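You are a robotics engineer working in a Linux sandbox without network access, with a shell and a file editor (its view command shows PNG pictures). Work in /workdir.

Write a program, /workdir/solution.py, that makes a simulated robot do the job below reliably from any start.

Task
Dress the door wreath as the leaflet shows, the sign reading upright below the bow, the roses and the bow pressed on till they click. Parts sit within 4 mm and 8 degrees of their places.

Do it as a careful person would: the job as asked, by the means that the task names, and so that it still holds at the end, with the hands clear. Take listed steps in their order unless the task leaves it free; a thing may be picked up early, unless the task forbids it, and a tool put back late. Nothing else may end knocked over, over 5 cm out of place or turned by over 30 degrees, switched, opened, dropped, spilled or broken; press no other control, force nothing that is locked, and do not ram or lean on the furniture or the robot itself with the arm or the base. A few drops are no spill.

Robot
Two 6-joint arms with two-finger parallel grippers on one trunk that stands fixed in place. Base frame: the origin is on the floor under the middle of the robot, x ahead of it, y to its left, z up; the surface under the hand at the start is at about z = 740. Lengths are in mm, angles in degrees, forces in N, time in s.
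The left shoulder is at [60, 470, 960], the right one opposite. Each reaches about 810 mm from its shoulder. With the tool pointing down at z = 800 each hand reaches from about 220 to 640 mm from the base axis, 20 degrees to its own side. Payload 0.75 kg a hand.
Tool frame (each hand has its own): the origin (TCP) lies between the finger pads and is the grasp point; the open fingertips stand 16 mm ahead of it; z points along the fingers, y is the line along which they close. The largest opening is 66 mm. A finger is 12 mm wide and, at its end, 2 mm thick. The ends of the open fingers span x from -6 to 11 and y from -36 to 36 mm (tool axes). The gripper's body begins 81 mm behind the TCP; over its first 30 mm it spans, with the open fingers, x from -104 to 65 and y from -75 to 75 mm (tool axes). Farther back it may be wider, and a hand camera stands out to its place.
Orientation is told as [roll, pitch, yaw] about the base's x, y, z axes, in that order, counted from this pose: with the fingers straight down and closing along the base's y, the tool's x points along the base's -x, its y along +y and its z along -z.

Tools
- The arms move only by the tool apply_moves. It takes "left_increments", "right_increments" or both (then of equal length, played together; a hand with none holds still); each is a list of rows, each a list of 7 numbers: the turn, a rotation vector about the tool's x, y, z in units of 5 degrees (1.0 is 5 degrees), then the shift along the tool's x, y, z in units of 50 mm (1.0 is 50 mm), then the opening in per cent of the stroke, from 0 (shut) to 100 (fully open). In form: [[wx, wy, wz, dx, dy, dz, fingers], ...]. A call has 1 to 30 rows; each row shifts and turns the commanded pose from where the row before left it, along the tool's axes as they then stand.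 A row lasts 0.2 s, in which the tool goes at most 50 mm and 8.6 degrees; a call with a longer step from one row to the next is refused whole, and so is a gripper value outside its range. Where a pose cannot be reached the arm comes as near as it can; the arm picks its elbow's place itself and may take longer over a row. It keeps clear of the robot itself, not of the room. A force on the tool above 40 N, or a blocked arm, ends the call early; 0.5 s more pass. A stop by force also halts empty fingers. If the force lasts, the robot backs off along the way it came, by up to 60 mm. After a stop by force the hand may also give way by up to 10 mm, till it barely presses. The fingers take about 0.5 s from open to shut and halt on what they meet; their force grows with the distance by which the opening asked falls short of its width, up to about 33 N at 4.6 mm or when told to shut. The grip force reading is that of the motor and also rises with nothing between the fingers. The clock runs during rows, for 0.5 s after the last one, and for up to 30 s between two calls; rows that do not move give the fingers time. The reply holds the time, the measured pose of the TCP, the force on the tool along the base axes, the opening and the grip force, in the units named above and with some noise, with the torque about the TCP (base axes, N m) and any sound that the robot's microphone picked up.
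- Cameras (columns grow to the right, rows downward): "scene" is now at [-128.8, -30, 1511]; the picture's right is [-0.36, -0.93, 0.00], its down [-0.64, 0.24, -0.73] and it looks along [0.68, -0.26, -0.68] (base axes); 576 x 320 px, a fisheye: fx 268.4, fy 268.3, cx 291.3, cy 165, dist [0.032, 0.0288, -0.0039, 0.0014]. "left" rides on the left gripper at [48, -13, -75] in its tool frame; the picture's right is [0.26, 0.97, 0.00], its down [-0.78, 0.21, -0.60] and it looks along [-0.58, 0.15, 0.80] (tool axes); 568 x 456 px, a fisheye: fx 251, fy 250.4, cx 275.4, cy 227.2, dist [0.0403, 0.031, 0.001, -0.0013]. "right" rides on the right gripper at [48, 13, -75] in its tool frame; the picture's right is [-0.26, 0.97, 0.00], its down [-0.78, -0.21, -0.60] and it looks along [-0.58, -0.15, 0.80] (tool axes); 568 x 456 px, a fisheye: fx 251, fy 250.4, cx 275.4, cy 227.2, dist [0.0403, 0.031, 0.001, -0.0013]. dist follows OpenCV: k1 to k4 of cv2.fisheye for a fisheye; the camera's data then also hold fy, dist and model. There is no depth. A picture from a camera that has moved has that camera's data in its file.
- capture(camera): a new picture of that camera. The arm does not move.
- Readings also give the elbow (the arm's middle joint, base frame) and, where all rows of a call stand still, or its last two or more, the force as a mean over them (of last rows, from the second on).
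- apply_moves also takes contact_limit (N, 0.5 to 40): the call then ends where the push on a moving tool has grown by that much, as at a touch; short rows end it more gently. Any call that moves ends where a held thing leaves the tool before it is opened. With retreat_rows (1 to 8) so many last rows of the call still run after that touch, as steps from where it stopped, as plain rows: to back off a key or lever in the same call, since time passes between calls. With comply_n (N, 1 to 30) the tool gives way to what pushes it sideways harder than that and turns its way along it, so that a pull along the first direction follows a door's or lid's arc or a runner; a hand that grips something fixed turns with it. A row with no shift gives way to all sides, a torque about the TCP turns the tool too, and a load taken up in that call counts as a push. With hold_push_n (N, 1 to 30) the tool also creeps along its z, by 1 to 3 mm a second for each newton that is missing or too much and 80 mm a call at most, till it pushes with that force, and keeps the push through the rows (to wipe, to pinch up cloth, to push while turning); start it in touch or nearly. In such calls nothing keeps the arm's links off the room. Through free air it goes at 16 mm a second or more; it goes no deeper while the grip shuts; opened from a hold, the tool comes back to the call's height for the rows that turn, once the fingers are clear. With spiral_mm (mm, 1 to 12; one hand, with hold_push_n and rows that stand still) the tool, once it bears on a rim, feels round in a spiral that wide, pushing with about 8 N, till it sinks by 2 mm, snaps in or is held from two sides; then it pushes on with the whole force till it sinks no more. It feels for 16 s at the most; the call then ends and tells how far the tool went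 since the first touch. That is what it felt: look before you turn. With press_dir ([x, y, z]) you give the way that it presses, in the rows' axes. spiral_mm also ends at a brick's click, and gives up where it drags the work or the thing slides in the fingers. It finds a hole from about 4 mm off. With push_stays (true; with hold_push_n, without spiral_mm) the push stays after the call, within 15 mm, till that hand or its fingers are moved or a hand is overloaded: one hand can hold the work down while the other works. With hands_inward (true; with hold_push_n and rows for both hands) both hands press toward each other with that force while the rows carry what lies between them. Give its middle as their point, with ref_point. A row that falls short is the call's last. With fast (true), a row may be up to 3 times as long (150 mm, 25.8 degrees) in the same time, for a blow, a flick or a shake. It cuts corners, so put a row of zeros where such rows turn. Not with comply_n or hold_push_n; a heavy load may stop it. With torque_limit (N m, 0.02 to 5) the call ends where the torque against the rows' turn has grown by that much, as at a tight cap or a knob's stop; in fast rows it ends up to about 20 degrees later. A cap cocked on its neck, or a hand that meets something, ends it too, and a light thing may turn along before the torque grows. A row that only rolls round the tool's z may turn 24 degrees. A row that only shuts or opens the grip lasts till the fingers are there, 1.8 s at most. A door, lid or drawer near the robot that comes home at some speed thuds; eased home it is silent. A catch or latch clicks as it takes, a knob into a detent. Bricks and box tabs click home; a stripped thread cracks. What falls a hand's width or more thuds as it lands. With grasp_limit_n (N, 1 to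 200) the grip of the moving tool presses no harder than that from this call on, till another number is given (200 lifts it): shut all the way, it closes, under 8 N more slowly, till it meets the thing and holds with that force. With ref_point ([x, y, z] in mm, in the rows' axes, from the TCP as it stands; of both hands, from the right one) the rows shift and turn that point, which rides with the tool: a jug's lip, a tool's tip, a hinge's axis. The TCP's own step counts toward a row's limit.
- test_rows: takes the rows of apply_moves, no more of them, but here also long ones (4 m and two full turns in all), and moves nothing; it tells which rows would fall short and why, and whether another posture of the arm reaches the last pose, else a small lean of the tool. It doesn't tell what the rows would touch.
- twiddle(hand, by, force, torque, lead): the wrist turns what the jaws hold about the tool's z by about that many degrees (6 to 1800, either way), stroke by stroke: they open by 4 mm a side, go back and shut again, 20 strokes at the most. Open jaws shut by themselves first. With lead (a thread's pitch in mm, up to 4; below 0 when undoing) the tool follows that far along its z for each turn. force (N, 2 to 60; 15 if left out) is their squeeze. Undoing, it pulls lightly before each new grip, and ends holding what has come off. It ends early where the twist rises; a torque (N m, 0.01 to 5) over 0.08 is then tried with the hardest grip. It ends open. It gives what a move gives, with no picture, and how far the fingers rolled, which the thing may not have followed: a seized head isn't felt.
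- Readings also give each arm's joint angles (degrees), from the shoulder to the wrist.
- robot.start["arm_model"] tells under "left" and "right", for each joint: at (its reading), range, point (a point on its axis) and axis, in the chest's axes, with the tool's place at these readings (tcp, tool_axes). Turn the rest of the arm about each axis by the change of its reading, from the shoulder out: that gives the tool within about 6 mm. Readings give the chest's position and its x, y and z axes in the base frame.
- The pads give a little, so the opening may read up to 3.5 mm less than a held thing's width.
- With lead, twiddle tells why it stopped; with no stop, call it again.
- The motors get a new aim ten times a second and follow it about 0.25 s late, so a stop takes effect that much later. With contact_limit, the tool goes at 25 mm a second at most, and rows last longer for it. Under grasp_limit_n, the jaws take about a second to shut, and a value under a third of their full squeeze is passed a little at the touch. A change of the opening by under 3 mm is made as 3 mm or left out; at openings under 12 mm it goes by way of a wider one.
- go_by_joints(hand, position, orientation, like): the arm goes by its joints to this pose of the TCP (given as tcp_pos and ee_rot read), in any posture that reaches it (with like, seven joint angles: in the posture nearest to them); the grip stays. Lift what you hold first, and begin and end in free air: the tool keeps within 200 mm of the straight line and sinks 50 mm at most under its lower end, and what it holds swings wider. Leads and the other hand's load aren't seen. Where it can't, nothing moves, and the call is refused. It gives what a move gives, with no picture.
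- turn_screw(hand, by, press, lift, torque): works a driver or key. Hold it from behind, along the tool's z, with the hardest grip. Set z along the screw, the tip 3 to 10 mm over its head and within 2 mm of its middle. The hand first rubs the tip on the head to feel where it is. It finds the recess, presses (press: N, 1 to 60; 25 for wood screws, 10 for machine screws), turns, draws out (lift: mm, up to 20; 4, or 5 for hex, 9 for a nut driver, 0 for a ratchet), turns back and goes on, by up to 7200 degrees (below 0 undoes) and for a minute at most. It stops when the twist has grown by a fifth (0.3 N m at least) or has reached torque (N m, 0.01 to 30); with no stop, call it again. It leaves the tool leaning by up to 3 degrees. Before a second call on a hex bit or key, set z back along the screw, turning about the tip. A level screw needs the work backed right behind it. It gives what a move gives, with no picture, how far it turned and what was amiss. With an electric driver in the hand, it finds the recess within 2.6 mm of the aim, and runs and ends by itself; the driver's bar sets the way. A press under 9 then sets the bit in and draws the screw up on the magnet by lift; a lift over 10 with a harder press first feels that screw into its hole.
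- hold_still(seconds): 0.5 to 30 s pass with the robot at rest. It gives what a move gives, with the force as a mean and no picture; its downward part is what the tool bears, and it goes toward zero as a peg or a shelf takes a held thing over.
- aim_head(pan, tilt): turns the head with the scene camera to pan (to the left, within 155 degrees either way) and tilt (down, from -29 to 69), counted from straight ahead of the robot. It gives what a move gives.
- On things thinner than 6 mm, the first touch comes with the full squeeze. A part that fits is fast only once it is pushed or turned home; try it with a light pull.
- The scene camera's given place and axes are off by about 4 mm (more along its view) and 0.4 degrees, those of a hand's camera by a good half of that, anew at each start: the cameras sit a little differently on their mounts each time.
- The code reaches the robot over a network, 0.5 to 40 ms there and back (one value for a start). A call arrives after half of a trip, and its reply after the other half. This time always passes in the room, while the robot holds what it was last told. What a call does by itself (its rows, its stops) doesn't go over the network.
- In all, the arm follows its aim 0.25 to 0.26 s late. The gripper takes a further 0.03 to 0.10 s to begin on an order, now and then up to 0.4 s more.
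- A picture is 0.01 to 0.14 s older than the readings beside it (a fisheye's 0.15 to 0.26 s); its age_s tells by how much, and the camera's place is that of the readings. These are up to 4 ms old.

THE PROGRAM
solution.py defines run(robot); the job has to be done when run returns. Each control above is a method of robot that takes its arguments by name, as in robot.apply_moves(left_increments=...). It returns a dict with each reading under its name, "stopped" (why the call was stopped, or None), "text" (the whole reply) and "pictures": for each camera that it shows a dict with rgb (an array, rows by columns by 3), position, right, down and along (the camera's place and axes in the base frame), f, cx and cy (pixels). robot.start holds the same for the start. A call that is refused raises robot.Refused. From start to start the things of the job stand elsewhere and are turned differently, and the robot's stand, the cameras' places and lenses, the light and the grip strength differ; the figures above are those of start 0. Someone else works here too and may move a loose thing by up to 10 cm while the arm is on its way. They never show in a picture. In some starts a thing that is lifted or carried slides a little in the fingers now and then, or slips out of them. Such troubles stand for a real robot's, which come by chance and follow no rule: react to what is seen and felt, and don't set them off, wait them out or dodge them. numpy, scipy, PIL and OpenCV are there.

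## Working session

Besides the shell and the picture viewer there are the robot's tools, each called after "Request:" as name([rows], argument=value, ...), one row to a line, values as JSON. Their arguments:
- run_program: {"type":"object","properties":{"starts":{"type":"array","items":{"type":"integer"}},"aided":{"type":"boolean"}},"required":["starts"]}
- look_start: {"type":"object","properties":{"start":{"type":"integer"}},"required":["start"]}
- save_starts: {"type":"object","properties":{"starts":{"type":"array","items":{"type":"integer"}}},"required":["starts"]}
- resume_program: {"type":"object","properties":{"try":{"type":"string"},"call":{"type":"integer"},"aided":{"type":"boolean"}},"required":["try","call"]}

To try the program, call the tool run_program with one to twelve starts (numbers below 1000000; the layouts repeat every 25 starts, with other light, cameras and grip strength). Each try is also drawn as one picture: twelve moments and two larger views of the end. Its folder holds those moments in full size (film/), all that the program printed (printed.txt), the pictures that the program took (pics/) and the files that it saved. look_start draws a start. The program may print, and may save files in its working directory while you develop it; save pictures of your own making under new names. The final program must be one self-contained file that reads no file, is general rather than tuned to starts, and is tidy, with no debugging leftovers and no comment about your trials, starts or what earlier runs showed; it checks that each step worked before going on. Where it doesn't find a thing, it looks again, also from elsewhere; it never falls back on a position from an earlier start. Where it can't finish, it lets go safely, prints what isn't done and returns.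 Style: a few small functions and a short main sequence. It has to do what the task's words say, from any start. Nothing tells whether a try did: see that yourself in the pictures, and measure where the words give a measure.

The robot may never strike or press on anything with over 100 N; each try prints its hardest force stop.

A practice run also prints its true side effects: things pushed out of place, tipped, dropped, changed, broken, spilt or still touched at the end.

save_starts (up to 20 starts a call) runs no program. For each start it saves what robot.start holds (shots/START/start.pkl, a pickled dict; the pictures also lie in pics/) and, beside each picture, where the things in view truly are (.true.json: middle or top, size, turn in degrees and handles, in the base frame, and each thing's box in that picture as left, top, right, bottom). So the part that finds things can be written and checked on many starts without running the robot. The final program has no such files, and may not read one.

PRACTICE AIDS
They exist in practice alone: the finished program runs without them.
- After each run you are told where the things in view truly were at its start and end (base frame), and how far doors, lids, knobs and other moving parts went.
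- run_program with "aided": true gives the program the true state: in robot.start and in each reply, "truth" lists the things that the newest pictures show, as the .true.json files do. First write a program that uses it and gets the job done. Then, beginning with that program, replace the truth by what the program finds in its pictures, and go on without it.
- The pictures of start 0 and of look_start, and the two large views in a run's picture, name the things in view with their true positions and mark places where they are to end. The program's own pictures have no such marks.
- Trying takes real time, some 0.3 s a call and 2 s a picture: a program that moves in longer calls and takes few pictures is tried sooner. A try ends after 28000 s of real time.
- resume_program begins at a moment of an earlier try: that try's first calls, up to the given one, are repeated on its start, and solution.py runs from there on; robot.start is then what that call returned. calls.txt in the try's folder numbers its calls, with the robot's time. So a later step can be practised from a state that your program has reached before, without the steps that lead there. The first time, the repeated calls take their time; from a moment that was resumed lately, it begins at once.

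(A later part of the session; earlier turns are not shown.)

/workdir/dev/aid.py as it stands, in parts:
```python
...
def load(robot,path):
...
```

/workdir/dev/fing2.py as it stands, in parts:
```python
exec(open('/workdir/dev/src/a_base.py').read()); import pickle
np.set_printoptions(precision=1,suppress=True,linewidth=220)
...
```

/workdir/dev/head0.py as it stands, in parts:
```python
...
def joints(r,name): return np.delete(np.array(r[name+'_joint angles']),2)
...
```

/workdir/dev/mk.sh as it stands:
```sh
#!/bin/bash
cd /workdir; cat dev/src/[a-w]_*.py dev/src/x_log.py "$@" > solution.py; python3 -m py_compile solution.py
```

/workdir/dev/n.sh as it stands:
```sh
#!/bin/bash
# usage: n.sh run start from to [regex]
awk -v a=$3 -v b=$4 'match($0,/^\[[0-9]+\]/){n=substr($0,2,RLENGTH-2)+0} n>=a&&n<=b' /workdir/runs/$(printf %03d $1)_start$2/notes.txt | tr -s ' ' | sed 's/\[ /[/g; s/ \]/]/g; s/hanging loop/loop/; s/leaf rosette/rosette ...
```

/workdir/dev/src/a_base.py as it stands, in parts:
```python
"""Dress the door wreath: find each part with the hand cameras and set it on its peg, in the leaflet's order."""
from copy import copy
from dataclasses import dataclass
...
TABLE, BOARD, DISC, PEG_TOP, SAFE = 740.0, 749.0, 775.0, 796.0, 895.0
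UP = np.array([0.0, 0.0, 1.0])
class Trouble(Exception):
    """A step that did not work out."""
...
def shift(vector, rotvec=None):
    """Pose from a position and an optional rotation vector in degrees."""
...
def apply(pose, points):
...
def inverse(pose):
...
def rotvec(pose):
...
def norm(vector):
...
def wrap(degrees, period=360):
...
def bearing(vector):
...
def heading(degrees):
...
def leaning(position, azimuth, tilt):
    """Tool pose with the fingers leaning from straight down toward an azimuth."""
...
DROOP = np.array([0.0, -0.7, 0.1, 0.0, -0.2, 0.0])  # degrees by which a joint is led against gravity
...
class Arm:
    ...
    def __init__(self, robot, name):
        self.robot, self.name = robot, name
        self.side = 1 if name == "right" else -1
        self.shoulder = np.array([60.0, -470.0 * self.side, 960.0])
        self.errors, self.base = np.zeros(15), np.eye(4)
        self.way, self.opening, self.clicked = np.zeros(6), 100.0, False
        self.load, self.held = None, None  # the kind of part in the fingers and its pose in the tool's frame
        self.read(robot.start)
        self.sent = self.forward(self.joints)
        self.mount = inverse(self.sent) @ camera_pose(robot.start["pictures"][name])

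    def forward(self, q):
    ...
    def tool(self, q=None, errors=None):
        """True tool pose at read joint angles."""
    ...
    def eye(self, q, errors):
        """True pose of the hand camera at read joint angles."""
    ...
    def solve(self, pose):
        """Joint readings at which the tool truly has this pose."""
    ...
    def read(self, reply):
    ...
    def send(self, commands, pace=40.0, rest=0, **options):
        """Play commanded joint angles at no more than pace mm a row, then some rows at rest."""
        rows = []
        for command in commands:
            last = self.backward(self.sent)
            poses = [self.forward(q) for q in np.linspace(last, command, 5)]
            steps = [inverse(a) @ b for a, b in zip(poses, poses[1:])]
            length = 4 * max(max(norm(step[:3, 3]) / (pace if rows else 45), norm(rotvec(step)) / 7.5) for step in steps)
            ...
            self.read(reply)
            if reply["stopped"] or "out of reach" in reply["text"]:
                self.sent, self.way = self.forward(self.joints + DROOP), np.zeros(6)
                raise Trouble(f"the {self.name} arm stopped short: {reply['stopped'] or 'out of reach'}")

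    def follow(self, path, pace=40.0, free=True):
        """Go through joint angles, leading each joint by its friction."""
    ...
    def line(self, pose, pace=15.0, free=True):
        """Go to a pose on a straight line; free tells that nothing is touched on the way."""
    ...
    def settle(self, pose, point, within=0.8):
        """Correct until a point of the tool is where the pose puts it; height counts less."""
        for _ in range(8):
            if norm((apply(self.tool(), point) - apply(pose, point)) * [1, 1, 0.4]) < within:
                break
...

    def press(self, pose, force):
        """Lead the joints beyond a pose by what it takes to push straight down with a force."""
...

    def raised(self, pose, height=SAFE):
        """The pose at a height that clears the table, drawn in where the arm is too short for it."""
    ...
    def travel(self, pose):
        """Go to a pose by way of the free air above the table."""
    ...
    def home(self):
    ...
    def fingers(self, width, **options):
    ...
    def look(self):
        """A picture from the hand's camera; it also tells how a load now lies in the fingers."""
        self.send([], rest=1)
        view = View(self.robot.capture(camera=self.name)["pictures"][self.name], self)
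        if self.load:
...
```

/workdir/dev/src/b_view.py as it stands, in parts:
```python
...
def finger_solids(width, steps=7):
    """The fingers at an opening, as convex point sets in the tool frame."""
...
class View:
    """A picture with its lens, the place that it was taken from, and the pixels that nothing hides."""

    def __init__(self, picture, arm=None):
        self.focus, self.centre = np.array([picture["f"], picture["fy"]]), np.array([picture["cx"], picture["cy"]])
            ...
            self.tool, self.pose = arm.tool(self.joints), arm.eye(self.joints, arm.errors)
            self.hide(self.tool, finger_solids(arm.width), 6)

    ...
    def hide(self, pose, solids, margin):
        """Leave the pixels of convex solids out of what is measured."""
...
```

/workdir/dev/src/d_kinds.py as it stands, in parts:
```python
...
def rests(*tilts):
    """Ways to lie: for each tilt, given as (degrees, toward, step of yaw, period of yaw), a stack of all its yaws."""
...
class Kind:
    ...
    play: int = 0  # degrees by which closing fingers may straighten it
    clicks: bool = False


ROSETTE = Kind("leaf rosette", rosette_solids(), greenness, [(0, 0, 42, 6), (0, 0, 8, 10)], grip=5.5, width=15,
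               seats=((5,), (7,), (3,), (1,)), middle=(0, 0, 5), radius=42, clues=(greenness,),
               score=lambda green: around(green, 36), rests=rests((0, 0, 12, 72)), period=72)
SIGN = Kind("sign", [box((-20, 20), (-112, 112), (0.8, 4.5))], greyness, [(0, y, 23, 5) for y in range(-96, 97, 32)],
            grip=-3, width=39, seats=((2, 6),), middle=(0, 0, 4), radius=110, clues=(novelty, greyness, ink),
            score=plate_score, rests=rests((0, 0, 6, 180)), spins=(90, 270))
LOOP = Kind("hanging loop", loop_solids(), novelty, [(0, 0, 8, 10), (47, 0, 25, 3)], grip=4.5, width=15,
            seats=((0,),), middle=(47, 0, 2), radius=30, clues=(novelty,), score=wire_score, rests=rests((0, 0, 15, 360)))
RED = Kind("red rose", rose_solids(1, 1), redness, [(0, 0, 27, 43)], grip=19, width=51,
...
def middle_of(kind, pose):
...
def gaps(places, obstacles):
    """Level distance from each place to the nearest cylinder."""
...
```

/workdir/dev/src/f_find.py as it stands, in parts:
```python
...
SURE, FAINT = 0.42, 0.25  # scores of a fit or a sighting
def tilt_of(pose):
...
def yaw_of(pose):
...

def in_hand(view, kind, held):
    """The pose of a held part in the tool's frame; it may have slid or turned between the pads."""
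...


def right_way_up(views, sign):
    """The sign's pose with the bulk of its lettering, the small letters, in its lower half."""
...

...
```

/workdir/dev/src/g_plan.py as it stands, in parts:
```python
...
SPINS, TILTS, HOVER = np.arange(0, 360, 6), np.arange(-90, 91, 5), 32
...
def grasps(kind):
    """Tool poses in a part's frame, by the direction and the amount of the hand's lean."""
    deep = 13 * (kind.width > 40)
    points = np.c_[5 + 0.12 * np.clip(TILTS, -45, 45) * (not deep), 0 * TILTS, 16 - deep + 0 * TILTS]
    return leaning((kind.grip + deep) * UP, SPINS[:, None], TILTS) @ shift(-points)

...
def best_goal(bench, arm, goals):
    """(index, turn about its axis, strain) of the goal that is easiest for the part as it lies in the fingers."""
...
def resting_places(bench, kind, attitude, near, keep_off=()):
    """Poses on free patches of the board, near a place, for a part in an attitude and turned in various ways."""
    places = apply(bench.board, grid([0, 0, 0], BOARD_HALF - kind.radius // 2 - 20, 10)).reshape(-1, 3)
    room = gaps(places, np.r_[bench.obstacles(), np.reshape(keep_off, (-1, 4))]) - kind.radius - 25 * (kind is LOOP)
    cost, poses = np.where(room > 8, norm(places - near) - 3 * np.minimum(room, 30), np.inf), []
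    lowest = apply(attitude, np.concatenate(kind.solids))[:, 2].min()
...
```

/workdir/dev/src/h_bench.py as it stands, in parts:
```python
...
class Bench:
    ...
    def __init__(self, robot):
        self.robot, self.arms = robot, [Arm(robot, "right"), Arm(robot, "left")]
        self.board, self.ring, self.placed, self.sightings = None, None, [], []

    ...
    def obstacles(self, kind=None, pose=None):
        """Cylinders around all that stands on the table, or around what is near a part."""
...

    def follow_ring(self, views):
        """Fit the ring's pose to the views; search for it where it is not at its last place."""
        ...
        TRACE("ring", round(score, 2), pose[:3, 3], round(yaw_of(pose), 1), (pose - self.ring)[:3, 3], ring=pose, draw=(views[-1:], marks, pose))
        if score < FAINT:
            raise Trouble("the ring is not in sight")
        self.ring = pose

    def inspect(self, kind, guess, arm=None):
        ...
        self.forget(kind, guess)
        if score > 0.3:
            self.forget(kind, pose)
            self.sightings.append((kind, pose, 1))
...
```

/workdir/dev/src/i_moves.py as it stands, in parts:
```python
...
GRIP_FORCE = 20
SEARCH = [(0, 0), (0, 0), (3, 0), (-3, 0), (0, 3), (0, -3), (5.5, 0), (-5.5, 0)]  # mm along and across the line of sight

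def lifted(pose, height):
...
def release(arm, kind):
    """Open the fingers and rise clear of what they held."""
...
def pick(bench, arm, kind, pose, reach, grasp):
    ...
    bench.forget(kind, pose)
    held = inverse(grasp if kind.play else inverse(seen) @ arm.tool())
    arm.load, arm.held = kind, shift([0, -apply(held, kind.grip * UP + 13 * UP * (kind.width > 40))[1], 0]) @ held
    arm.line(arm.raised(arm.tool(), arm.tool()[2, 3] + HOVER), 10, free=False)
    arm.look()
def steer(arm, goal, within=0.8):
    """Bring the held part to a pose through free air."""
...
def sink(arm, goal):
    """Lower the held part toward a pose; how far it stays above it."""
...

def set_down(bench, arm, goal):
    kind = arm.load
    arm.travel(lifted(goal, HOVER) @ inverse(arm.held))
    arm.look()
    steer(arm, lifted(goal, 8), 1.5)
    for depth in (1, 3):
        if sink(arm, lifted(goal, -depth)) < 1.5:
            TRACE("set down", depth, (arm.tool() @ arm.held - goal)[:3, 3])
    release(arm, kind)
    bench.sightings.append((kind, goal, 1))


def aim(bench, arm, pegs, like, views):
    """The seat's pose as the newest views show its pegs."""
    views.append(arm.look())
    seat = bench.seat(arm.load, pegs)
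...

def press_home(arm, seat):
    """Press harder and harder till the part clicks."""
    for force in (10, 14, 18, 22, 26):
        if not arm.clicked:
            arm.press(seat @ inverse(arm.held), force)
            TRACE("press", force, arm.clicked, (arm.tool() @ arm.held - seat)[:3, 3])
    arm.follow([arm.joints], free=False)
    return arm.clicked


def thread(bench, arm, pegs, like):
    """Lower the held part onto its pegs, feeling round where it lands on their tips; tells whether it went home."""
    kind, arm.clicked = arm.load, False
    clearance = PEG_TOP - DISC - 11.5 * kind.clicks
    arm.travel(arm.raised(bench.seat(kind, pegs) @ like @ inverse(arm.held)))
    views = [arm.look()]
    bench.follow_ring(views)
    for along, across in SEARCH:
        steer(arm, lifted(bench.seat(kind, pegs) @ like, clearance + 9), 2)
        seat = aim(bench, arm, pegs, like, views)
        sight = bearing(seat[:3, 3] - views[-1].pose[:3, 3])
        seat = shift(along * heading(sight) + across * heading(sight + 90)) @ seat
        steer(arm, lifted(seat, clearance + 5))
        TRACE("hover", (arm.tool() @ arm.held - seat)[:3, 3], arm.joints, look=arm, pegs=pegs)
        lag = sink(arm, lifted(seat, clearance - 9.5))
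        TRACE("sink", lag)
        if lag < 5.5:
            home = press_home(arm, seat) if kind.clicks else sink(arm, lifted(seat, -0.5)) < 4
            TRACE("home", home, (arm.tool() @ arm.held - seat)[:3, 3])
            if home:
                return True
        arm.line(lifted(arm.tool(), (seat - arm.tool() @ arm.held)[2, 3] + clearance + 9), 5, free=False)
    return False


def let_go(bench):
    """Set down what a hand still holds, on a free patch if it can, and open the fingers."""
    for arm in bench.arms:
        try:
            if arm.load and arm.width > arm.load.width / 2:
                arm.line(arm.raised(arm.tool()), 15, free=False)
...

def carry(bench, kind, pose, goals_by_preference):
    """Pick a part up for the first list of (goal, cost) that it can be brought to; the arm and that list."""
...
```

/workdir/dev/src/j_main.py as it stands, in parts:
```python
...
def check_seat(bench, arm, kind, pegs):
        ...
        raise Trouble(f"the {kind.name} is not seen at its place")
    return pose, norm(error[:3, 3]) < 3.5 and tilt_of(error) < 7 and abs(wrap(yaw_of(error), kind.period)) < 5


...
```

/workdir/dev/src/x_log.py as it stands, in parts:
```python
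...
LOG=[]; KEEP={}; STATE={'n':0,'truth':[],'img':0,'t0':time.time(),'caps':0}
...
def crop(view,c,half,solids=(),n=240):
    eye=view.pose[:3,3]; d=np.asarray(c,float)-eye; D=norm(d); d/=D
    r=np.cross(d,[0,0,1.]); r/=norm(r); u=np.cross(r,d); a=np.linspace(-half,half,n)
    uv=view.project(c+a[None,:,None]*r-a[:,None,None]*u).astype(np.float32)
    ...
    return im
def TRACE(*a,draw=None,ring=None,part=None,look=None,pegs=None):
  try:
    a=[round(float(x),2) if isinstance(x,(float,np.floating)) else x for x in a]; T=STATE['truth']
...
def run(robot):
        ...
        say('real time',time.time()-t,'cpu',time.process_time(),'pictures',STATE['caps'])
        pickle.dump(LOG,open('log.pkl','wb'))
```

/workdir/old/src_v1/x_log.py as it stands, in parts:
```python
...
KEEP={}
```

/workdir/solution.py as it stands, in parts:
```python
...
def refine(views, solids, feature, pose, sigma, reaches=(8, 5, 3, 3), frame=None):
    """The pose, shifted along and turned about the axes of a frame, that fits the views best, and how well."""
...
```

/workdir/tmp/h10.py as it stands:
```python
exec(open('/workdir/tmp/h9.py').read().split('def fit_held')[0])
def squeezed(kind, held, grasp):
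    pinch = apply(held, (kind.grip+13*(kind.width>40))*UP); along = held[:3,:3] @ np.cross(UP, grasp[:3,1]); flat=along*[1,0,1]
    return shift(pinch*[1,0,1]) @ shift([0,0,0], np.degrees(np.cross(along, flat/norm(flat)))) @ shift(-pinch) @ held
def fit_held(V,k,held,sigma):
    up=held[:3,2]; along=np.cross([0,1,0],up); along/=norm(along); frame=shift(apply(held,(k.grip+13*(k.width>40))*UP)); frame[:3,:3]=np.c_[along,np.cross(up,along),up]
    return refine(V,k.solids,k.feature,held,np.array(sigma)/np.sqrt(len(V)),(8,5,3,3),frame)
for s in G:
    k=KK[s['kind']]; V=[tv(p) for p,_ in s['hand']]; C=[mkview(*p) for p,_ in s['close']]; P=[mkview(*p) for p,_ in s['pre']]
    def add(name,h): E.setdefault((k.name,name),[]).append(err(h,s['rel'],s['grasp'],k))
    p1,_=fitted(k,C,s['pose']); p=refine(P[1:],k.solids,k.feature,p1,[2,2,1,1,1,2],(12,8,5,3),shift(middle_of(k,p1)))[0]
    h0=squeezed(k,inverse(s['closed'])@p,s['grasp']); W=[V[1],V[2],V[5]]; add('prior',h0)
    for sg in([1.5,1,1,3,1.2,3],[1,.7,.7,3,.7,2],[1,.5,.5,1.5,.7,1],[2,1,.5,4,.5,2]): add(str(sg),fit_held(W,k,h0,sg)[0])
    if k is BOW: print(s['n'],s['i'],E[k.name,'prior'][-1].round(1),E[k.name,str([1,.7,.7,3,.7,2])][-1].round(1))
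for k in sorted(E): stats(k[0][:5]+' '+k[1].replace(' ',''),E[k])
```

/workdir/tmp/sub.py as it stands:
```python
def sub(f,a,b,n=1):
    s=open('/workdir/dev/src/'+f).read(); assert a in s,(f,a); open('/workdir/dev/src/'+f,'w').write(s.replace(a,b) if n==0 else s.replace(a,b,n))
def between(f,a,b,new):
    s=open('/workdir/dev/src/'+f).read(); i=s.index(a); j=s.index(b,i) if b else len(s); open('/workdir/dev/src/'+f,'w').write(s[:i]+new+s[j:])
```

```bash
cd /workdir; cat > tmp/ed1.py <<'EOF'
exec(open('/workdir/tmp/sub.py').read())
# in-hand
sub('a_base.py','''        self.load, self.held = None, None  # the kind of part in the fingers and its pose in the tool's frame
''','''        self.load, self.glances = None, []  # the kind of part in the fingers, and the latest views of it
        self.grasped, self.held = None, None  # its pose in the tool's frame: when it was taken, and as it is seen now
''')
between('a_base.py','''        view = View(self.robot.capture(camera=self.name)''',None,'''        picture = self.robot.capture(camera=self.name)["pictures"][self.name]
        view = View(picture, self)
        if self.load:
            glance = View(picture, self, tips=4)
            glance.pose = inverse(glance.tool) @ glance.pose
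            self.glances = self.glances[-2:] + [glance]
            self.held = in_hand(self.glances, self.load, self.grasped)
            view.hide(view.tool @ self.held, self.load.solids, 4)
        return view


''')
sub('b_view.py','def __init__(self, picture, arm=None):','def __init__(self, picture, arm=None, tips=16):')
sub('b_view.py','self.hide(self.tool, finger_solids(arm.width), 6)','self.hide(self.tool, [solid[solid[:, 2] <= tips + 0.1] for solid in finger_solids(arm.width)], 6)')
between('f_find.py','def in_hand(','def right_way_up','''def squeezed(kind, held, grasp):
    """A part's pose in the tool's frame once the pads have closed on it: midway between them and square to them."""
    pinch, along = apply(held, kind.pinch * UP), held[:3, :3] @ np.cross(UP, grasp[:3, 1])
    square = along * [1, 0, 1]
    return shift(pinch * [1, 0, 1], np.degrees(np.cross(along, square / norm(square)))) @ shift(-pinch) @ held


def in_hand(glances, kind, grasped):
    """The pose of a held part in the tool's frame. All glances come from one side, so it stays close to the grasp."""
    sigma = np.array([1.1, 0.7, 1.1, *((0.7, 2, 0.7) if kind is SIGN else (3, 0.8, 3))]) / np.sqrt(len(glances))
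    pose, score = refine(glances, kind.solids, kind.feature, grasped, sigma, frame=shift(apply(grasped, kind.pinch * UP)))
    TRACE("in_hand", kind.name, round(score, 2), (pose - grasped)[:3, 3], rotvec(pose @ inverse(grasped)), draw=(glances[-1:], kind, pose))
    return pose


''')
sub('d_kinds.py','''    clicks: bool = False
''','''    clicks: bool = False

    @property
    def pinch(self):
        """Height at which the pads bear; a rose lies deeper between them than the flat parts do."""
        return self.grip + 13 * (self.width > 40)
''')
sub('d_kinds.py','clues=(novelty,), score=wire_score, rests=rests((0, 0, 15, 360)))','clues=(novelty,), score=wire_score, rests=rests((0, 0, 15, 360)),\n            spins=tuple(6 * round(22.5 * flat / 6) for flat in range(16)))')
sub('g_plan.py','deep = 13 * (kind.width > 40)','deep = kind.pinch - kind.grip')
sub('g_plan.py','leaning((kind.grip + deep) * UP,','leaning(kind.pinch * UP,')
between('i_moves.py','    held = inverse(grasp if kind.play','    arm.line(arm.raised(arm.tool(), arm.tool()[2, 3] + HOVER), 10, free=False)','''    arm.load, arm.glances = kind, []
    arm.held = arm.grasped = squeezed(kind, inverse(arm.tool()) @ seen, grasp)
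''')
# guards
between('a_base.py','        for _ in range(8):\n            if norm((apply(self.tool(), point)','    def press(','''        for count in range(8):
            miss = apply(self.tool(), point) - apply(pose, point)
            TRACE("settle", count, miss, only=norm(miss) > 5)
            if norm(miss * [1, 1, 0.4]) < within:
                break
            if miss[2] > max(4.5, 13 - 3 * count):
                self.halt("something is in the way")
            self.follow([self.solve(pose)], 5)

    def halt(self, reason):
        """Stop leading the joints and give up the step."""
        self.way = np.zeros(6)
        self.send([self.joints + DROOP])
        raise Trouble(f"the {self.name} arm stopped short: {reason}")

''')
sub('a_base.py','''                self.sent, self.way = self.forward(self.joints + DROOP), np.zeros(6)
                raise Trouble(f"the {self.name} arm stopped short: {reply['stopped'] or 'out of reach'}")''','''                self.sent, self.way = self.forward(self.joints + DROOP), np.zeros(6)
                raise Trouble(f"the {self.name} arm stopped short: {reply['stopped'] or 'out of reach'}")''')
sub('x_log.py','def TRACE(*a,draw=None,ring=None,part=None,look=None,pegs=None):\n','def TRACE(*a,draw=None,ring=None,part=None,look=None,pegs=None,only=True):\n  if not only: return\n')
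sub('x_log.py','''        pickle.dump(LOG,open('log.pkl','wb'))''','''        pickle.dump(LOG,open('log.pkl','wb'))
        if 'bench' in KEEP: pickle.dump({a.name:(a.errors,a.base,a.mount) for a in KEEP['bench'].arms},open('cal.pkl','wb'))''')
sub('x_log.py','''    r=np.cross(d,[0,0,1.]); r/=norm(r)''','''    r=np.cross(d,[0,0,1.] if eye[2]>300 else [-.7,0,-.7]); r/=norm(r)''')
sub('h_bench.py','self.board, self.ring, self.placed, self.sightings = None, None, [], []','self.board, self.ring, self.placed, self.sightings, self.blocked = None, None, [], [], []')
sub('g_plan.py','''    room = gaps(places, np.r_[bench.obstacles(), np.reshape(keep_off, (-1, 4))]) - kind.radius - 25 * (kind is LOOP)
''','''    places = places[apply(inverse(bench.board), places)[:, 0] > -125]
    room = gaps(places, np.r_[bench.obstacles(), np.reshape([*keep_off, *bench.blocked], (-1, 4))]) - kind.radius - 25 * (kind is LOOP)
''')
between('i_moves.py','def set_down(','def aim(','''def set_down(bench, arm, goal):
    """Put the held part down; a place at which something is in the way is not tried again."""
    kind = arm.load
    bench.blocked.append([*middle_of(kind, goal)[:2], 30, DISC])
    arm.travel(lifted(goal, HOVER + 15) @ inverse(arm.held))
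    arm.look()
    steer(arm, lifted(goal, 8), 1.5)
    if sink(arm, lifted(goal, -1)) < 1.5:
        sink(arm, lifted(goal, -3))
    release(arm, kind)
    bench.blocked.pop()
    bench.sightings.append((kind, goal, 1))


''')
between('i_moves.py','def press_home(','def carry(','''def press_home(arm, seat):
    """Press harder and harder till the part clicks; stop where it sinks past its seat."""
    for force in (10, 14, 18, 22, 25):
        if not arm.clicked and (arm.tool() @ arm.held - seat)[2, 3] > -3.5:
            arm.press(seat @ inverse(arm.held), force)
            TRACE("press", force, arm.clicked, (arm.tool() @ arm.held - seat)[:3, 3])
    arm.follow([arm.joints], free=False)
    return arm.clicked


def slide_home(arm, seat):
    """Lower a part down its peg; where it catches on the peg's shoulder, try again a little to one side."""
    for angle in range(0, 450, 90):
        lag = sink(arm, shift(1.5 * (angle > 0) * heading(angle) - 0.5 * UP) @ seat)
        TRACE("slide", angle, (arm.tool() @ arm.held - seat)[:3, 3])
        if lag < 4.5:
            return True
        sink(arm, shift(1.5 * heading(angle + 90) + 14 * UP) @ seat)
    return False


def thread(bench, arm, pegs, like):
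    """Lower the held part onto its pegs, feeling round where it lands on their tips; tells whether it went home."""
    kind, arm.clicked = arm.load, False
    clearance = PEG_TOP - DISC - 11.5 * kind.clicks
    arm.travel(arm.raised(bench.seat(kind, pegs) @ like @ inverse(arm.held)))
    views = [arm.look()]
    bench.follow_ring(views, strict=False)
    for along, across in SEARCH:
        steer(arm, lifted(bench.seat(kind, pegs) @ like, clearance + 9), 2)
        seat = aim(bench, arm, pegs, like, views)
        sight = bearing(seat[:3, 3] - views[-1].pose[:3, 3])
        seat = shift(along * heading(sight) + across * heading(sight + 90)) @ seat
        steer(arm, lifted(seat, clearance + 5))
        TRACE("hover", (arm.tool() @ arm.held - seat)[:3, 3], arm.joints.round(), look=arm, pegs=pegs)
        lag = sink(arm, lifted(seat, clearance - 9.5))
        TRACE("sink", lag)
        if lag < 5.5 and (press_home if kind.clicks else slide_home)(arm, seat):
            return True
        arm.line(lifted(arm.tool(), (seat - arm.tool() @ arm.held)[2, 3] + clearance + 9), 5, free=False)
    return False


def put_back(bench, arm):
    """Set the held part down on a free patch, upright if the arm can."""
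    arm.line(arm.raised(arm.tool()), 15, free=False)
    goals = [(pose, extra) for attitude, extra in ((np.eye(4), 0), (arm.tool() @ arm.held, 5))
             for pose in resting_places(bench, arm.load, attitude, arm.shoulder * [7, 0.5, 0.8])]
    index, like, cost = best_goal(bench, arm, goals)
    TRACE("put back", index, round(cost, 1), goals[index][0][:3, 3])
    set_down(bench, arm, goals[index][0] @ like)


def let_go(bench):
    """Set down what a hand still holds, open the fingers and raise the hands."""
    for arm in bench.arms:
        for _ in range(3):
            if arm.load and arm.width > arm.load.width / 2 and not arm.clicked:
                with suppress(Trouble):
                    put_back(bench, arm)
        arm.load = None
        with suppress(Trouble):
            arm.fingers(min(arm.width + 20, 66))
            arm.travel(arm.raised(arm.tool()))


''')
sub('i_moves.py','''    arm.load, arm.glances = kind, []
''','''    arm.load, arm.glances, arm.clicked = kind, [], False
''')
sub('i_moves.py','kind, arm.clicked = arm.load, False','kind = arm.load')
sub('a_base.py','from copy import copy','from contextlib import suppress\nfrom copy import copy')
sub('i_moves.py','SEARCH = [(0, 0), (0, 0), (3, 0), (-3, 0), (0, 3), (0, -3), (5.5, 0), (-5.5, 0)]','SEARCH = [(0, 0), (2.5, 0), (-2.5, 0), (0, 2.5), (0, -2.5), (5, 0), (-5, 0)]')
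sub('h_bench.py','def follow_ring(self, views):','def follow_ring(self, views, strict=True):')
sub('h_bench.py','''        if score < FAINT:
            raise Trouble("the ring is not in sight")
        self.ring = pose
''','''        if score > FAINT:
            self.ring = pose
        elif strict:
            raise Trouble("the ring is not in sight")
''')
sub('h_bench.py','        if score > 0.3:\n            self.forget','        if score > FAINT:\n            self.forget')
sub('j_main.py','''    return pose, norm(error[:3, 3]) < 3.5 and tilt_of(error) < 7 and abs(wrap(yaw_of(error), kind.period)) < 5
''','''    near = norm(apply(error, 5 * UP) - 5 * UP) < 4 and tilt_of(error) < (15 if kind is LOOP else 7)
    return pose, kind.clicks or near and abs(wrap(yaw_of(error), kind.period)) < 4.5
''')
EOF
python3 tmp/ed1.py && dev/mk.sh && grep -n "^def\|^class" solution.py | wc -l
```

```text
120
```

Request:
run_program(starts=[0,1,2,3,5,12], aided=true)

```text
start 0: the program ran to its end; ended at 2302 s after 1856 calls; force stops 0; side effects: none; picture: runs/024_start0/film.png
truly, at the start (base frame, mm): vine ring middle [490.0, -70.0, 772.0], turned -90.0 degrees; leaf rosette middle [638.0, 267.0, 754.0], turned 117.0 degrees; leaf rosette middle [617.0, 141.0, 754.0], turned -65.0 degrees; leaf rosette middle [496.0, 292.0, 754.0], turned 13.0 degrees; leaf rosette middle [504.0, 144.0, 754.0], turned -15.0 degrees; welcome sign middle [380.0, 195.0, 761.0], turned -90.0 degrees; hanging loop middle [612.0, -270.0, 754.0], turned -90.0 degrees; red rose head middle [365.0, -260.0, 771.0], turned -90.0 degrees; red rose head middle [412.0, -381.0, 771.0], turned 167.0 degrees; red rose head middle [587.0, -456.0, 771.0], turned -92.0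 degrees; red rose head middle [511.0, -537.0, 762.0], turned -33.0 degrees; white rose head middle [526.0, -352.0, 769.0], turned -52.0 degrees; white rose head middle [437.0, -257.0, 769.0], turned -11.0 degrees; white rose head middle [399.0, -524.0, 760.0], turned 123.0 degrees; gold bow middle [665.0, -381.0, 763.0], turned 179.0 degrees; wreath board middle [495.0, -70.0, 749.0], turned -90.0 degrees
truly, at the end (base frame, mm): vine ring middle [418.0, -51.0, 772.0], turned -87.0 degrees; leaf rosette middle [487.0, 27.0, 780.0], turned 54.0 degrees; leaf rosette middle [492.0, -122.0, 780.0], turned -88.0 degrees; leaf rosette middle [347.0, 15.0, 780.0], turned -15.0 degrees; leaf rosette middle [352.0, -129.0, 780.0], turned -87.0 degrees; welcome sign middle [418.0, -51.0, 777.0], turned -87.0 degrees; hanging loop middle [550.0, -44.0, 779.0], turned -87.0 degrees; red rose head middle [484.0, 23.0, 808.0], turned 13.0 degrees; red rose head middle [343.0, 16.0, 808.0], turned -52.0 degrees; red rose head middle [492.0, -118.0, 808.0], turned -69.0 degrees; red rose head middle [351.0, -126.0, 808.0], turned 31.0 degrees; white rose head middle [318.0, -57.0, 807.0], turned -86.0 degrees; white rose head middle [412.0, 49.0, 807.0], turned -59.0 degrees; white rose head middle [423.0, -151.0, 807.0], turned -171.0 degrees; gold bow middle [505.0, -46.0, 800.0], turned -88.0 degrees; folded pink t-shirt middle [495.0, 475.0, 771.0], turned -89.0 degrees
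1177 the white rose would not go onto its peg
1331 the white rose would not go onto its peg
1486 the white rose would not go onto its peg
done

start 1: the program ran to its end; ended at 3034 s after 2631 calls; force stops 0; side effects: none; picture: runs/024_start1/film.png
truly, at the start (base frame, mm): vine ring middle [562.0, 23.0, 772.0], turned 4.0 degrees; leaf rosette middle [688.0, 370.0, 754.0], turned -157.0 degrees; leaf rosette middle [656.0, 238.0, 754.0], turned -65.0 degrees; leaf rosette middle [542.0, 359.0, 754.0], turned -40.0 degrees; leaf rosette middle [543.0, 241.0, 754.0], turned -15.0 degrees; welcome sign middle [419.0, 292.0, 761.0], turned -90.0 degrees; hanging loop middle [652.0, -173.0, 754.0], turned -90.0 degrees; red rose head middle [373.0, -3.0, 771.0], turned 155.0 degrees; red rose head middle [490.0, -248.0, 771.0], turned -90.0 degrees; red rose head middle [438.0, -428.0, 762.0], turned 168.0 degrees; red rose head middle [567.0, -266.0, 771.0], turned 92.0 degrees; white rose head middle [370.0, -236.0, 769.0], turned 0.0 degrees; white rose head middle [553.0, -152.0, 769.0], turned -96.0 degrees; white rose head middle [487.0, -333.0, 769.0], turned -90.0 degrees; gold bow middle [674.0, -387.0, 758.0], turned 64.0 degrees; wreath board middle [534.0, 27.0, 749.0], turned -90.0 degrees
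truly, at the end (base frame, mm): vine ring middle [455.0, -47.0, 772.0], turned 11.0 degrees; leaf rosette middle [507.0, 33.0, 780.0], turned -147.0 degrees; leaf rosette middle [535.0, -104.0, 781.0], turned -152.0 degrees; leaf rosette middle [373.0, 4.0, 780.0], turned -79.0 degrees; leaf rosette middle [401.0, -134.0, 781.0], turned -80.0 degrees; welcome sign middle [455.0, -47.0, 777.0], turned -79.0 degrees; hanging loop middle [584.0, -17.0, 777.0], turned -71.0 degrees; red rose head middle [400.0, -130.0, 808.0], turned 45.0 degrees; red rose head middle [511.0, 36.0, 808.0], turned 31.0 degrees; red rose head middle [539.0, -103.0, 808.0], turned 134.0 degrees; red rose head middle [372.0, 8.0, 808.0], turned 109.0 degrees; white rose head middle [528.0, -215.0, 769.0], turned -36.0 degrees; white rose head middle [617.0, -290.0, 769.0], turned 131.0 degrees; white rose head middle [525.0, -294.0, 769.0], turned -90.0 degrees; gold bow middle [674.0, -387.0, 758.0], turned 64.0 degrees; folded pink t-shirt middle [545.0, 575.0, 771.0], turned -89.0 degrees
1142 the right arm stopped short: stopped in row 9 (right hand): the arm was blocked; the commanded pose is now the measured one
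1300 the white rose would not go onto its peg
1455 the white rose would not go onto its peg
1629 the white rose would not go onto its peg
1792 the white rose would not go onto its peg
1951 the white rose would not go onto its peg
2112 the white rose would not go onto its peg
2276 the white rose would not go onto its peg
2441 the white rose would not go onto its peg
2610 the white rose would not go onto its peg
not done: white rose (2,)

start 2: the program ran to its end; ended at 2208 s after 1671 calls; force stops 0; side effects: none; picture: runs/024_start2/film.png
truly, at the start (base frame, mm): vine ring middle [490.0, -70.0, 772.0], turned -90.0 degrees; leaf rosette middle [632.0, 299.0, 754.0], turned 100.0 degrees; leaf rosette middle [617.0, 141.0, 754.0], turned -65.0 degrees; leaf rosette middle [502.0, 277.0, 754.0], turned -80.0 degrees; leaf rosette middle [504.0, 144.0, 754.0], turned -15.0 degrees; welcome sign middle [380.0, 195.0, 761.0], turned -90.0 degrees; hanging loop middle [612.0, -270.0, 754.0], turned -90.0 degrees; red rose head middle [365.0, -260.0, 771.0], turned -90.0 degrees; red rose head middle [450.0, -345.0, 771.0], turned -90.0 degrees; red rose head middle [322.0, -420.0, 771.0], turned -157.0 degrees; red rose head middle [566.0, -490.0, 759.0], turned 4.0 degrees; white rose head middle [534.0, -396.0, 769.0], turned 34.0 degrees; white rose head middle [463.0, -243.0, 769.0], turned -37.0 degrees; white rose head middle [393.0, -518.0, 760.0], turned -7.0 degrees; gold bow middle [724.0, -299.0, 754.0], turned 73.0 degrees; wreath board middle [495.0, -70.0, 749.0], turned -90.0 degrees
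truly, at the end (base frame, mm): vine ring middle [421.0, -48.0, 772.0], turned -90.0 degrees; leaf rosette middle [494.0, 26.0, 780.0], turned 55.0 degrees; leaf rosette middle [490.0, -123.0, 780.0], turned -90.0 degrees; leaf rosette middle [351.0, 19.0, 780.0], turned -91.0 degrees; leaf rosette middle [353.0, -120.0, 780.0], turned -17.0 degrees; welcome sign middle [420.0, -47.0, 777.0], turned -90.0 degrees; hanging loop middle [553.0, -48.0, 777.0], turned -89.0 degrees; red rose head middle [492.0, 22.0, 808.0], turned 13.0 degrees; red rose head middle [351.0, 23.0, 808.0], turned 32.0 degrees; red rose head middle [491.0, -119.0, 808.0], turned 112.0 degrees; red rose head middle [349.0, -118.0, 808.0], turned 81.0 degrees; white rose head middle [321.0, -47.0, 807.0], turned 65.0 degrees; white rose head middle [421.0, 52.0, 807.0], turned -93.0 degrees; white rose head middle [420.0, -148.0, 807.0], turned 15.0 degrees; gold bow middle [724.0, -299.0, 754.0], turned 73.0 degrees; folded pink t-shirt middle [495.0, 475.0, 771.0], turned -89.0 degrees
1320 the bow is out of reach
1359 the bow is out of reach
1397 the bow is out of reach
1435 the bow is out of reach
1474 the bow is out of reach
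1511 the bow is out of reach
1549 the bow is out of reach
1588 the bow is out of reach
1626 the bow is out of reach
1664 the bow is out of reach
not done: bow (0,)

start 3: the program ran to its end; ended at 1768 s after 1392 calls; force stops 0; side effects: none; picture: runs/024_start3/film.png
truly, at the start (base frame, mm): vine ring middle [490.0, 80.0, 772.0], turned -90.0 degrees; leaf rosette middle [668.0, 433.0, 754.0], turned 80.0 degrees; leaf rosette middle [640.0, 305.0, 754.0], turned -126.0 degrees; leaf rosette middle [487.0, 436.0, 754.0], turned -106.0 degrees; leaf rosette middle [504.0, 294.0, 754.0], turned -15.0 degrees; welcome sign middle [380.0, 345.0, 761.0], turned -90.0 degrees; hanging loop middle [612.0, -120.0, 754.0], turned -90.0 degrees; red rose head middle [365.0, -110.0, 771.0], turned -90.0 degrees; red rose head middle [473.0, -193.0, 771.0], turned -21.0 degrees; red rose head middle [343.0, -231.0, 771.0], turned 87.0 degrees; red rose head middle [593.0, -405.0, 762.0], turned 6.0 degrees; white rose head middle [440.0, -417.0, 760.0], turned 34.0 degrees; white rose head middle [513.0, -99.0, 769.0], turned 55.0 degrees; white rose head middle [447.0, -280.0, 769.0], turned -90.0 degrees; gold bow middle [649.0, -258.0, 763.0], turned 45.0 degrees; wreath board middle [495.0, 80.0, 749.0], turned -90.0 degrees
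truly, at the end (base frame, mm): vine ring middle [495.0, 102.0, 772.0], turned -114.0 degrees; leaf rosette middle [463.0, 197.0, 780.0], turned 35.0 degrees; leaf rosette middle [399.0, 65.0, 780.0], turned -163.0 degrees; leaf rosette middle [531.0, 12.0, 780.0], turned 101.0 degrees; leaf rosette middle [533.0, 190.0, 780.0], turned -142.0 degrees; welcome sign middle [552.0, 375.0, 751.0], turned -90.0 degrees; hanging loop middle [612.0, -120.0, 754.0], turned -90.0 degrees; red rose head middle [365.0, -110.0, 771.0], turned -90.0 degrees; red rose head middle [473.0, -193.0, 771.0], turned -21.0 degrees; red rose head middle [343.0, -231.0, 771.0], turned 87.0 degrees; red rose head middle [593.0, -405.0, 762.0], turned 6.0 degrees; white rose head middle [440.0, -417.0, 760.0], turned 34.0 degrees; white rose head middle [513.0, -99.0, 769.0], turned 55.0 degrees; white rose head middle [447.0, -280.0, 769.0], turned -90.0 degrees; gold bow middle [649.0, -258.0, 763.0], turned 45.0 degrees; folded pink t-shirt middle [495.0, 625.0, 771.0], turned -89.0 degrees
234 the left arm stopped short: stopped in row 17 (left hand): the held thing left the tool; the commanded pose is now the measured one
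452 the leaf rosette is no longer where it was
1013 the sign would not go onto its peg
1072 the sign is out of reach
1111 the sign is out of reach
1150 the sign is out of reach
1189 the sign is out of reach
1229 the sign is out of reach
1268 the sign is out of reach
1307 the sign is out of reach
1346 the sign is out of reach
1385 the sign is out of reach
not done: sign (2, 6)

start 5: the program ran to its end; ended at 2275 s after 1836 calls; force stops 0; side effects: none; picture: runs/024_start5/film.png
truly, at the start (base frame, mm): vine ring middle [413.0, 27.0, 772.0], turned -95.0 degrees; leaf rosette middle [656.0, 193.0, 754.0], turned 3.0 degrees; leaf rosette middle [617.0, -11.0, 754.0], turned -100.0 degrees; leaf rosette middle [503.0, 362.0, 754.0], turned -40.0 degrees; leaf rosette middle [504.0, 244.0, 754.0], turned -15.0 degrees; welcome sign middle [380.0, 295.0, 761.0], turned -90.0 degrees; hanging loop middle [609.0, -132.0, 754.0], turned -71.0 degrees; red rose head middle [365.0, -160.0, 771.0], turned -90.0 degrees; red rose head middle [460.0, -235.0, 771.0], turned 105.0 degrees; red rose head middle [324.0, -351.0, 771.0], turned 156.0 degrees; red rose head middle [583.0, -390.0, 759.0], turned 66.0 degrees; white rose head middle [365.0, -245.0, 769.0], turned -90.0 degrees; white rose head middle [496.0, -156.0, 769.0], turned 101.0 degrees; white rose head middle [416.0, -418.0, 760.0], turned 135.0 degrees; gold bow middle [621.0, -275.0, 763.0], turned -36.0 degrees; wreath board middle [495.0, 30.0, 749.0], turned -90.0 degrees
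truly, at the end (base frame, mm): vine ring middle [424.0, 19.0, 772.0], turned -96.0 degrees; leaf rosette middle [361.0, 93.0, 780.0], turned -96.0 degrees; leaf rosette middle [350.0, -45.0, 780.0], turned -25.0 degrees; leaf rosette middle [505.0, 80.0, 780.0], turned -25.0 degrees; leaf rosette middle [486.0, -62.0, 780.0], turned -96.0 degrees; welcome sign middle [423.0, 20.0, 777.0], turned -96.0 degrees; hanging loop middle [555.0, 2.0, 779.0], turned -103.0 degrees; red rose head middle [501.0, 82.0, 808.0], turned -6.0 degrees; red rose head middle [361.0, 97.0, 808.0], turned 71.0 degrees; red rose head middle [487.0, -58.0, 808.0], turned 53.0 degrees; red rose head middle [346.0, -44.0, 808.0], turned -103.0 degrees; white rose head middle [324.0, 29.0, 807.0], turned -118.0 degrees; white rose head middle [434.0, 119.0, 807.0], turned 160.0 degrees; white rose head middle [414.0, -80.0, 807.0], turned 129.0 degrees; gold bow middle [511.0, 11.0, 800.0], turned -98.0 degrees; folded pink t-shirt middle [495.0, 575.0, 771.0], turned -89.0 degrees
1589 the bow would not go onto its peg
1726 the bow would not go onto its peg
done

start 12: the program ran to its end; ended at 1456 s after 1074 calls; force stops 0; side effects: none; picture: runs/024_start12/film.png
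truly, at the start (base frame, mm): vine ring middle [503.0, -13.0, 772.0], turned -91.0 degrees; leaf rosette middle [685.0, 338.0, 754.0], turned 112.0 degrees; leaf rosette middle [633.0, 196.0, 754.0], turned -66.0 degrees; leaf rosette middle [532.0, 352.0, 754.0], turned 177.0 degrees; leaf rosette middle [480.0, 222.0, 754.0], turned -102.0 degrees; welcome sign middle [397.0, 254.0, 761.0], turned -91.0 degrees; hanging loop middle [605.0, -220.0, 754.0], turned 114.0 degrees; red rose head middle [332.0, -138.0, 771.0], turned -165.0 degrees; red rose head middle [458.0, -287.0, 771.0], turned -91.0 degrees; red rose head middle [590.0, -323.0, 771.0], turned 59.0 degrees; red rose head middle [539.0, -508.0, 762.0], turned -137.0 degrees; white rose head middle [309.0, 118.0, 760.0], turned -7.0 degrees; white rose head middle [505.0, -178.0, 769.0], turned 84.0 degrees; white rose head middle [386.0, -464.0, 760.0], turned -153.0 degrees; gold bow middle [747.0, -318.0, 754.0], turned -95.0 degrees; wreath board middle [508.0, -13.0, 749.0], turned -91.0 degrees
truly, at the end (base frame, mm): vine ring middle [442.0, -9.0, 772.0], turned -88.0 degrees; leaf rosette middle [513.0, 67.0, 780.0], turned 56.0 degrees; leaf rosette middle [512.0, -79.0, 780.0], turned -160.0 degrees; leaf rosette middle [367.0, 62.0, 780.0], turned 128.0 degrees; leaf rosette middle [374.0, -86.0, 780.0], turned -91.0 degrees; welcome sign middle [443.0, -10.0, 777.0], turned -88.0 degrees; hanging loop middle [605.0, -220.0, 754.0], turned 114.0 degrees; red rose head middle [332.0, -138.0, 771.0], turned -165.0 degrees; red rose head middle [458.0, -287.0, 771.0], turned -91.0 degrees; red rose head middle [590.0, -323.0, 771.0], turned 59.0 degrees; red rose head middle [539.0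, -508.0, 762.0], turned -137.0 degrees; white rose head middle [309.0, 118.0, 760.0], turned -7.0 degrees; white rose head middle [505.0, -178.0, 769.0], turned 84.0 degrees; white rose head middle [386.0, -464.0, 760.0], turned -153.0 degrees; gold bow middle [747.0, -318.0, 754.0], turned -95.0 degrees; folded pink t-shirt middle [495.0, 525.0, 771.0], turned -89.0 degrees
715 the hanging loop is out of reach
754 the hanging loop is out of reach
793 the hanging loop is out of reach
832 the hanging loop is out of reach
871 the hanging loop is out of reach
910 the hanging loop is out of reach
949 the hanging loop is out of reach
989 the hanging loop is out of reach
1028 the hanging loop is out of reach
1067 the hanging loop is out of reach
not done: hanging loop (0,)
```

```bash
cd /workdir; W=150 dev/n.sh 24 0 1030 1180 "plan|grab|hover|sink|press|goal|in_hand|last" | awk '!/in_hand/||n++<3' | head -50; echo; W=150 dev/n.sh 24 0 1486 1640 "plan|grab|hover|sink|press|goal|check" | head -30
```

```text
[1077] plan white rose 1 right 1.4
[1084] last look white rose 0.43 [0.4 -0 0.3] parterr [-5.4 5 0.6] T 0 yaw -1 #157
[1087] grab white rose 45.4 [-1.1 0.6 -2.5] [41.5 31.9 104.6 -37.8 45.7 104.1]
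[1090] in_hand white rose 0.28 [1 -0.8 0.3] [1.1 0.2 -0.5] #158
[1090] goal 0 0.7
[1094] in_hand white rose 0.27 [1 -0.4 0.2] [0.3 0.2 -0.1] #159
[1100] in_hand white rose 0.28 [1.1 -0.6 0.2] [0.7 0.2 -0.3] #161
[1110] hover [0.8 0.8 15.4] [59 49 59 -13 47 21] TRUE [2.5 1.1 13.5] tilt 1 yaw 2
[1111] sink 7.9
[1118] hover [0.5 -0.3 15.6] [58 50 59 -13 48 20] TRUE [6.5 -2.9 12.5] tilt 3 yaw 2
[1119] sink 9.34
[1126] hover [-0.6 0.4 15.4] [58 49 60 -13 48 20] TRUE [1.5 -4.9 8.5] tilt 11 yaw 2
[1127] sink 2.49
[1128] press 10 False [-0.1 -3.4 -0.6]
[1129] press 14 False [0 -3.5 -0.9]
[1130] press 18 False [0.1 -3.9 -1.1]
[1131] press 22 False [-1.3 -6 -2.2]
[1132] press 25 False [-4.1 -14.7 -22.7]
[1144] hover [0.1 -0.2 16.3] [59 50 58 -14 49 20] TRUE [1.5 -12.9 18.5] tilt 61 yaw -3
[1145] sink -0.29
[1146] press 10 False [-6.3 -8.1 -21.3]
[1154] hover [-0.1 -0.1 13.4] [59 50 58 -15 48 22] TRUE [-0.5 -11.9 15.5] tilt 62 yaw 2
[1155] sink 2.65
[1156] press 10 False [-5 -9.5 -18.8]
[1164] hover [0 0.4 14.3] [59 51 55 -15 50 22] TRUE [2.5 -6.9 17.5] tilt 62 yaw 2
[1165] sink 1.98
[1166] press 10 False [-3.7 -7.1 -15.5]
[1173] hover [0.6 -0 15.6] [59 49 59 -15 49 23] TRUE [-4.5 -11.9 18.5] tilt 62 yaw 1
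[1174] sink 2.37
[1175] press 10 False [-4.8 -8 -18.5]

[1537] plan white rose 1 right 4.3
[1548] grab white rose 44.5 [-1.2 0.9 -1.9] [28.6 41.7 85.4 -4 32.5 -6.4]
[1551] goal 0 1.3
[1563] hover [-0.2 0.3 15] [65 49 64 -38 46 -119] TRUE [-2.5 -1.9 14.5] tilt 3 yaw -3
[1564] sink 4.64
[1565] press 10 False [0.4 0.6 -0.7]
[1566] press 14 False [0.4 0.5 -0.9]
[1567] press 18 True [0.3 0.5 -1.2]
[1589] check white rose 0.4 [-0.4 -0.8 -0.8] 0.4 0.1 ringerr [-7.8 5] 0.1 parterr [-8.7 4.1 -0.8] T 0 yaw 2 #241
[1621] plan white rose 1 right 0.6
[1632] grab white rose 45.1 [-3.1 -0.3 -3.3] [24.2 33.8 96.7 -5.4 44.7 17.8]
[1635] goal 0 0.2
```

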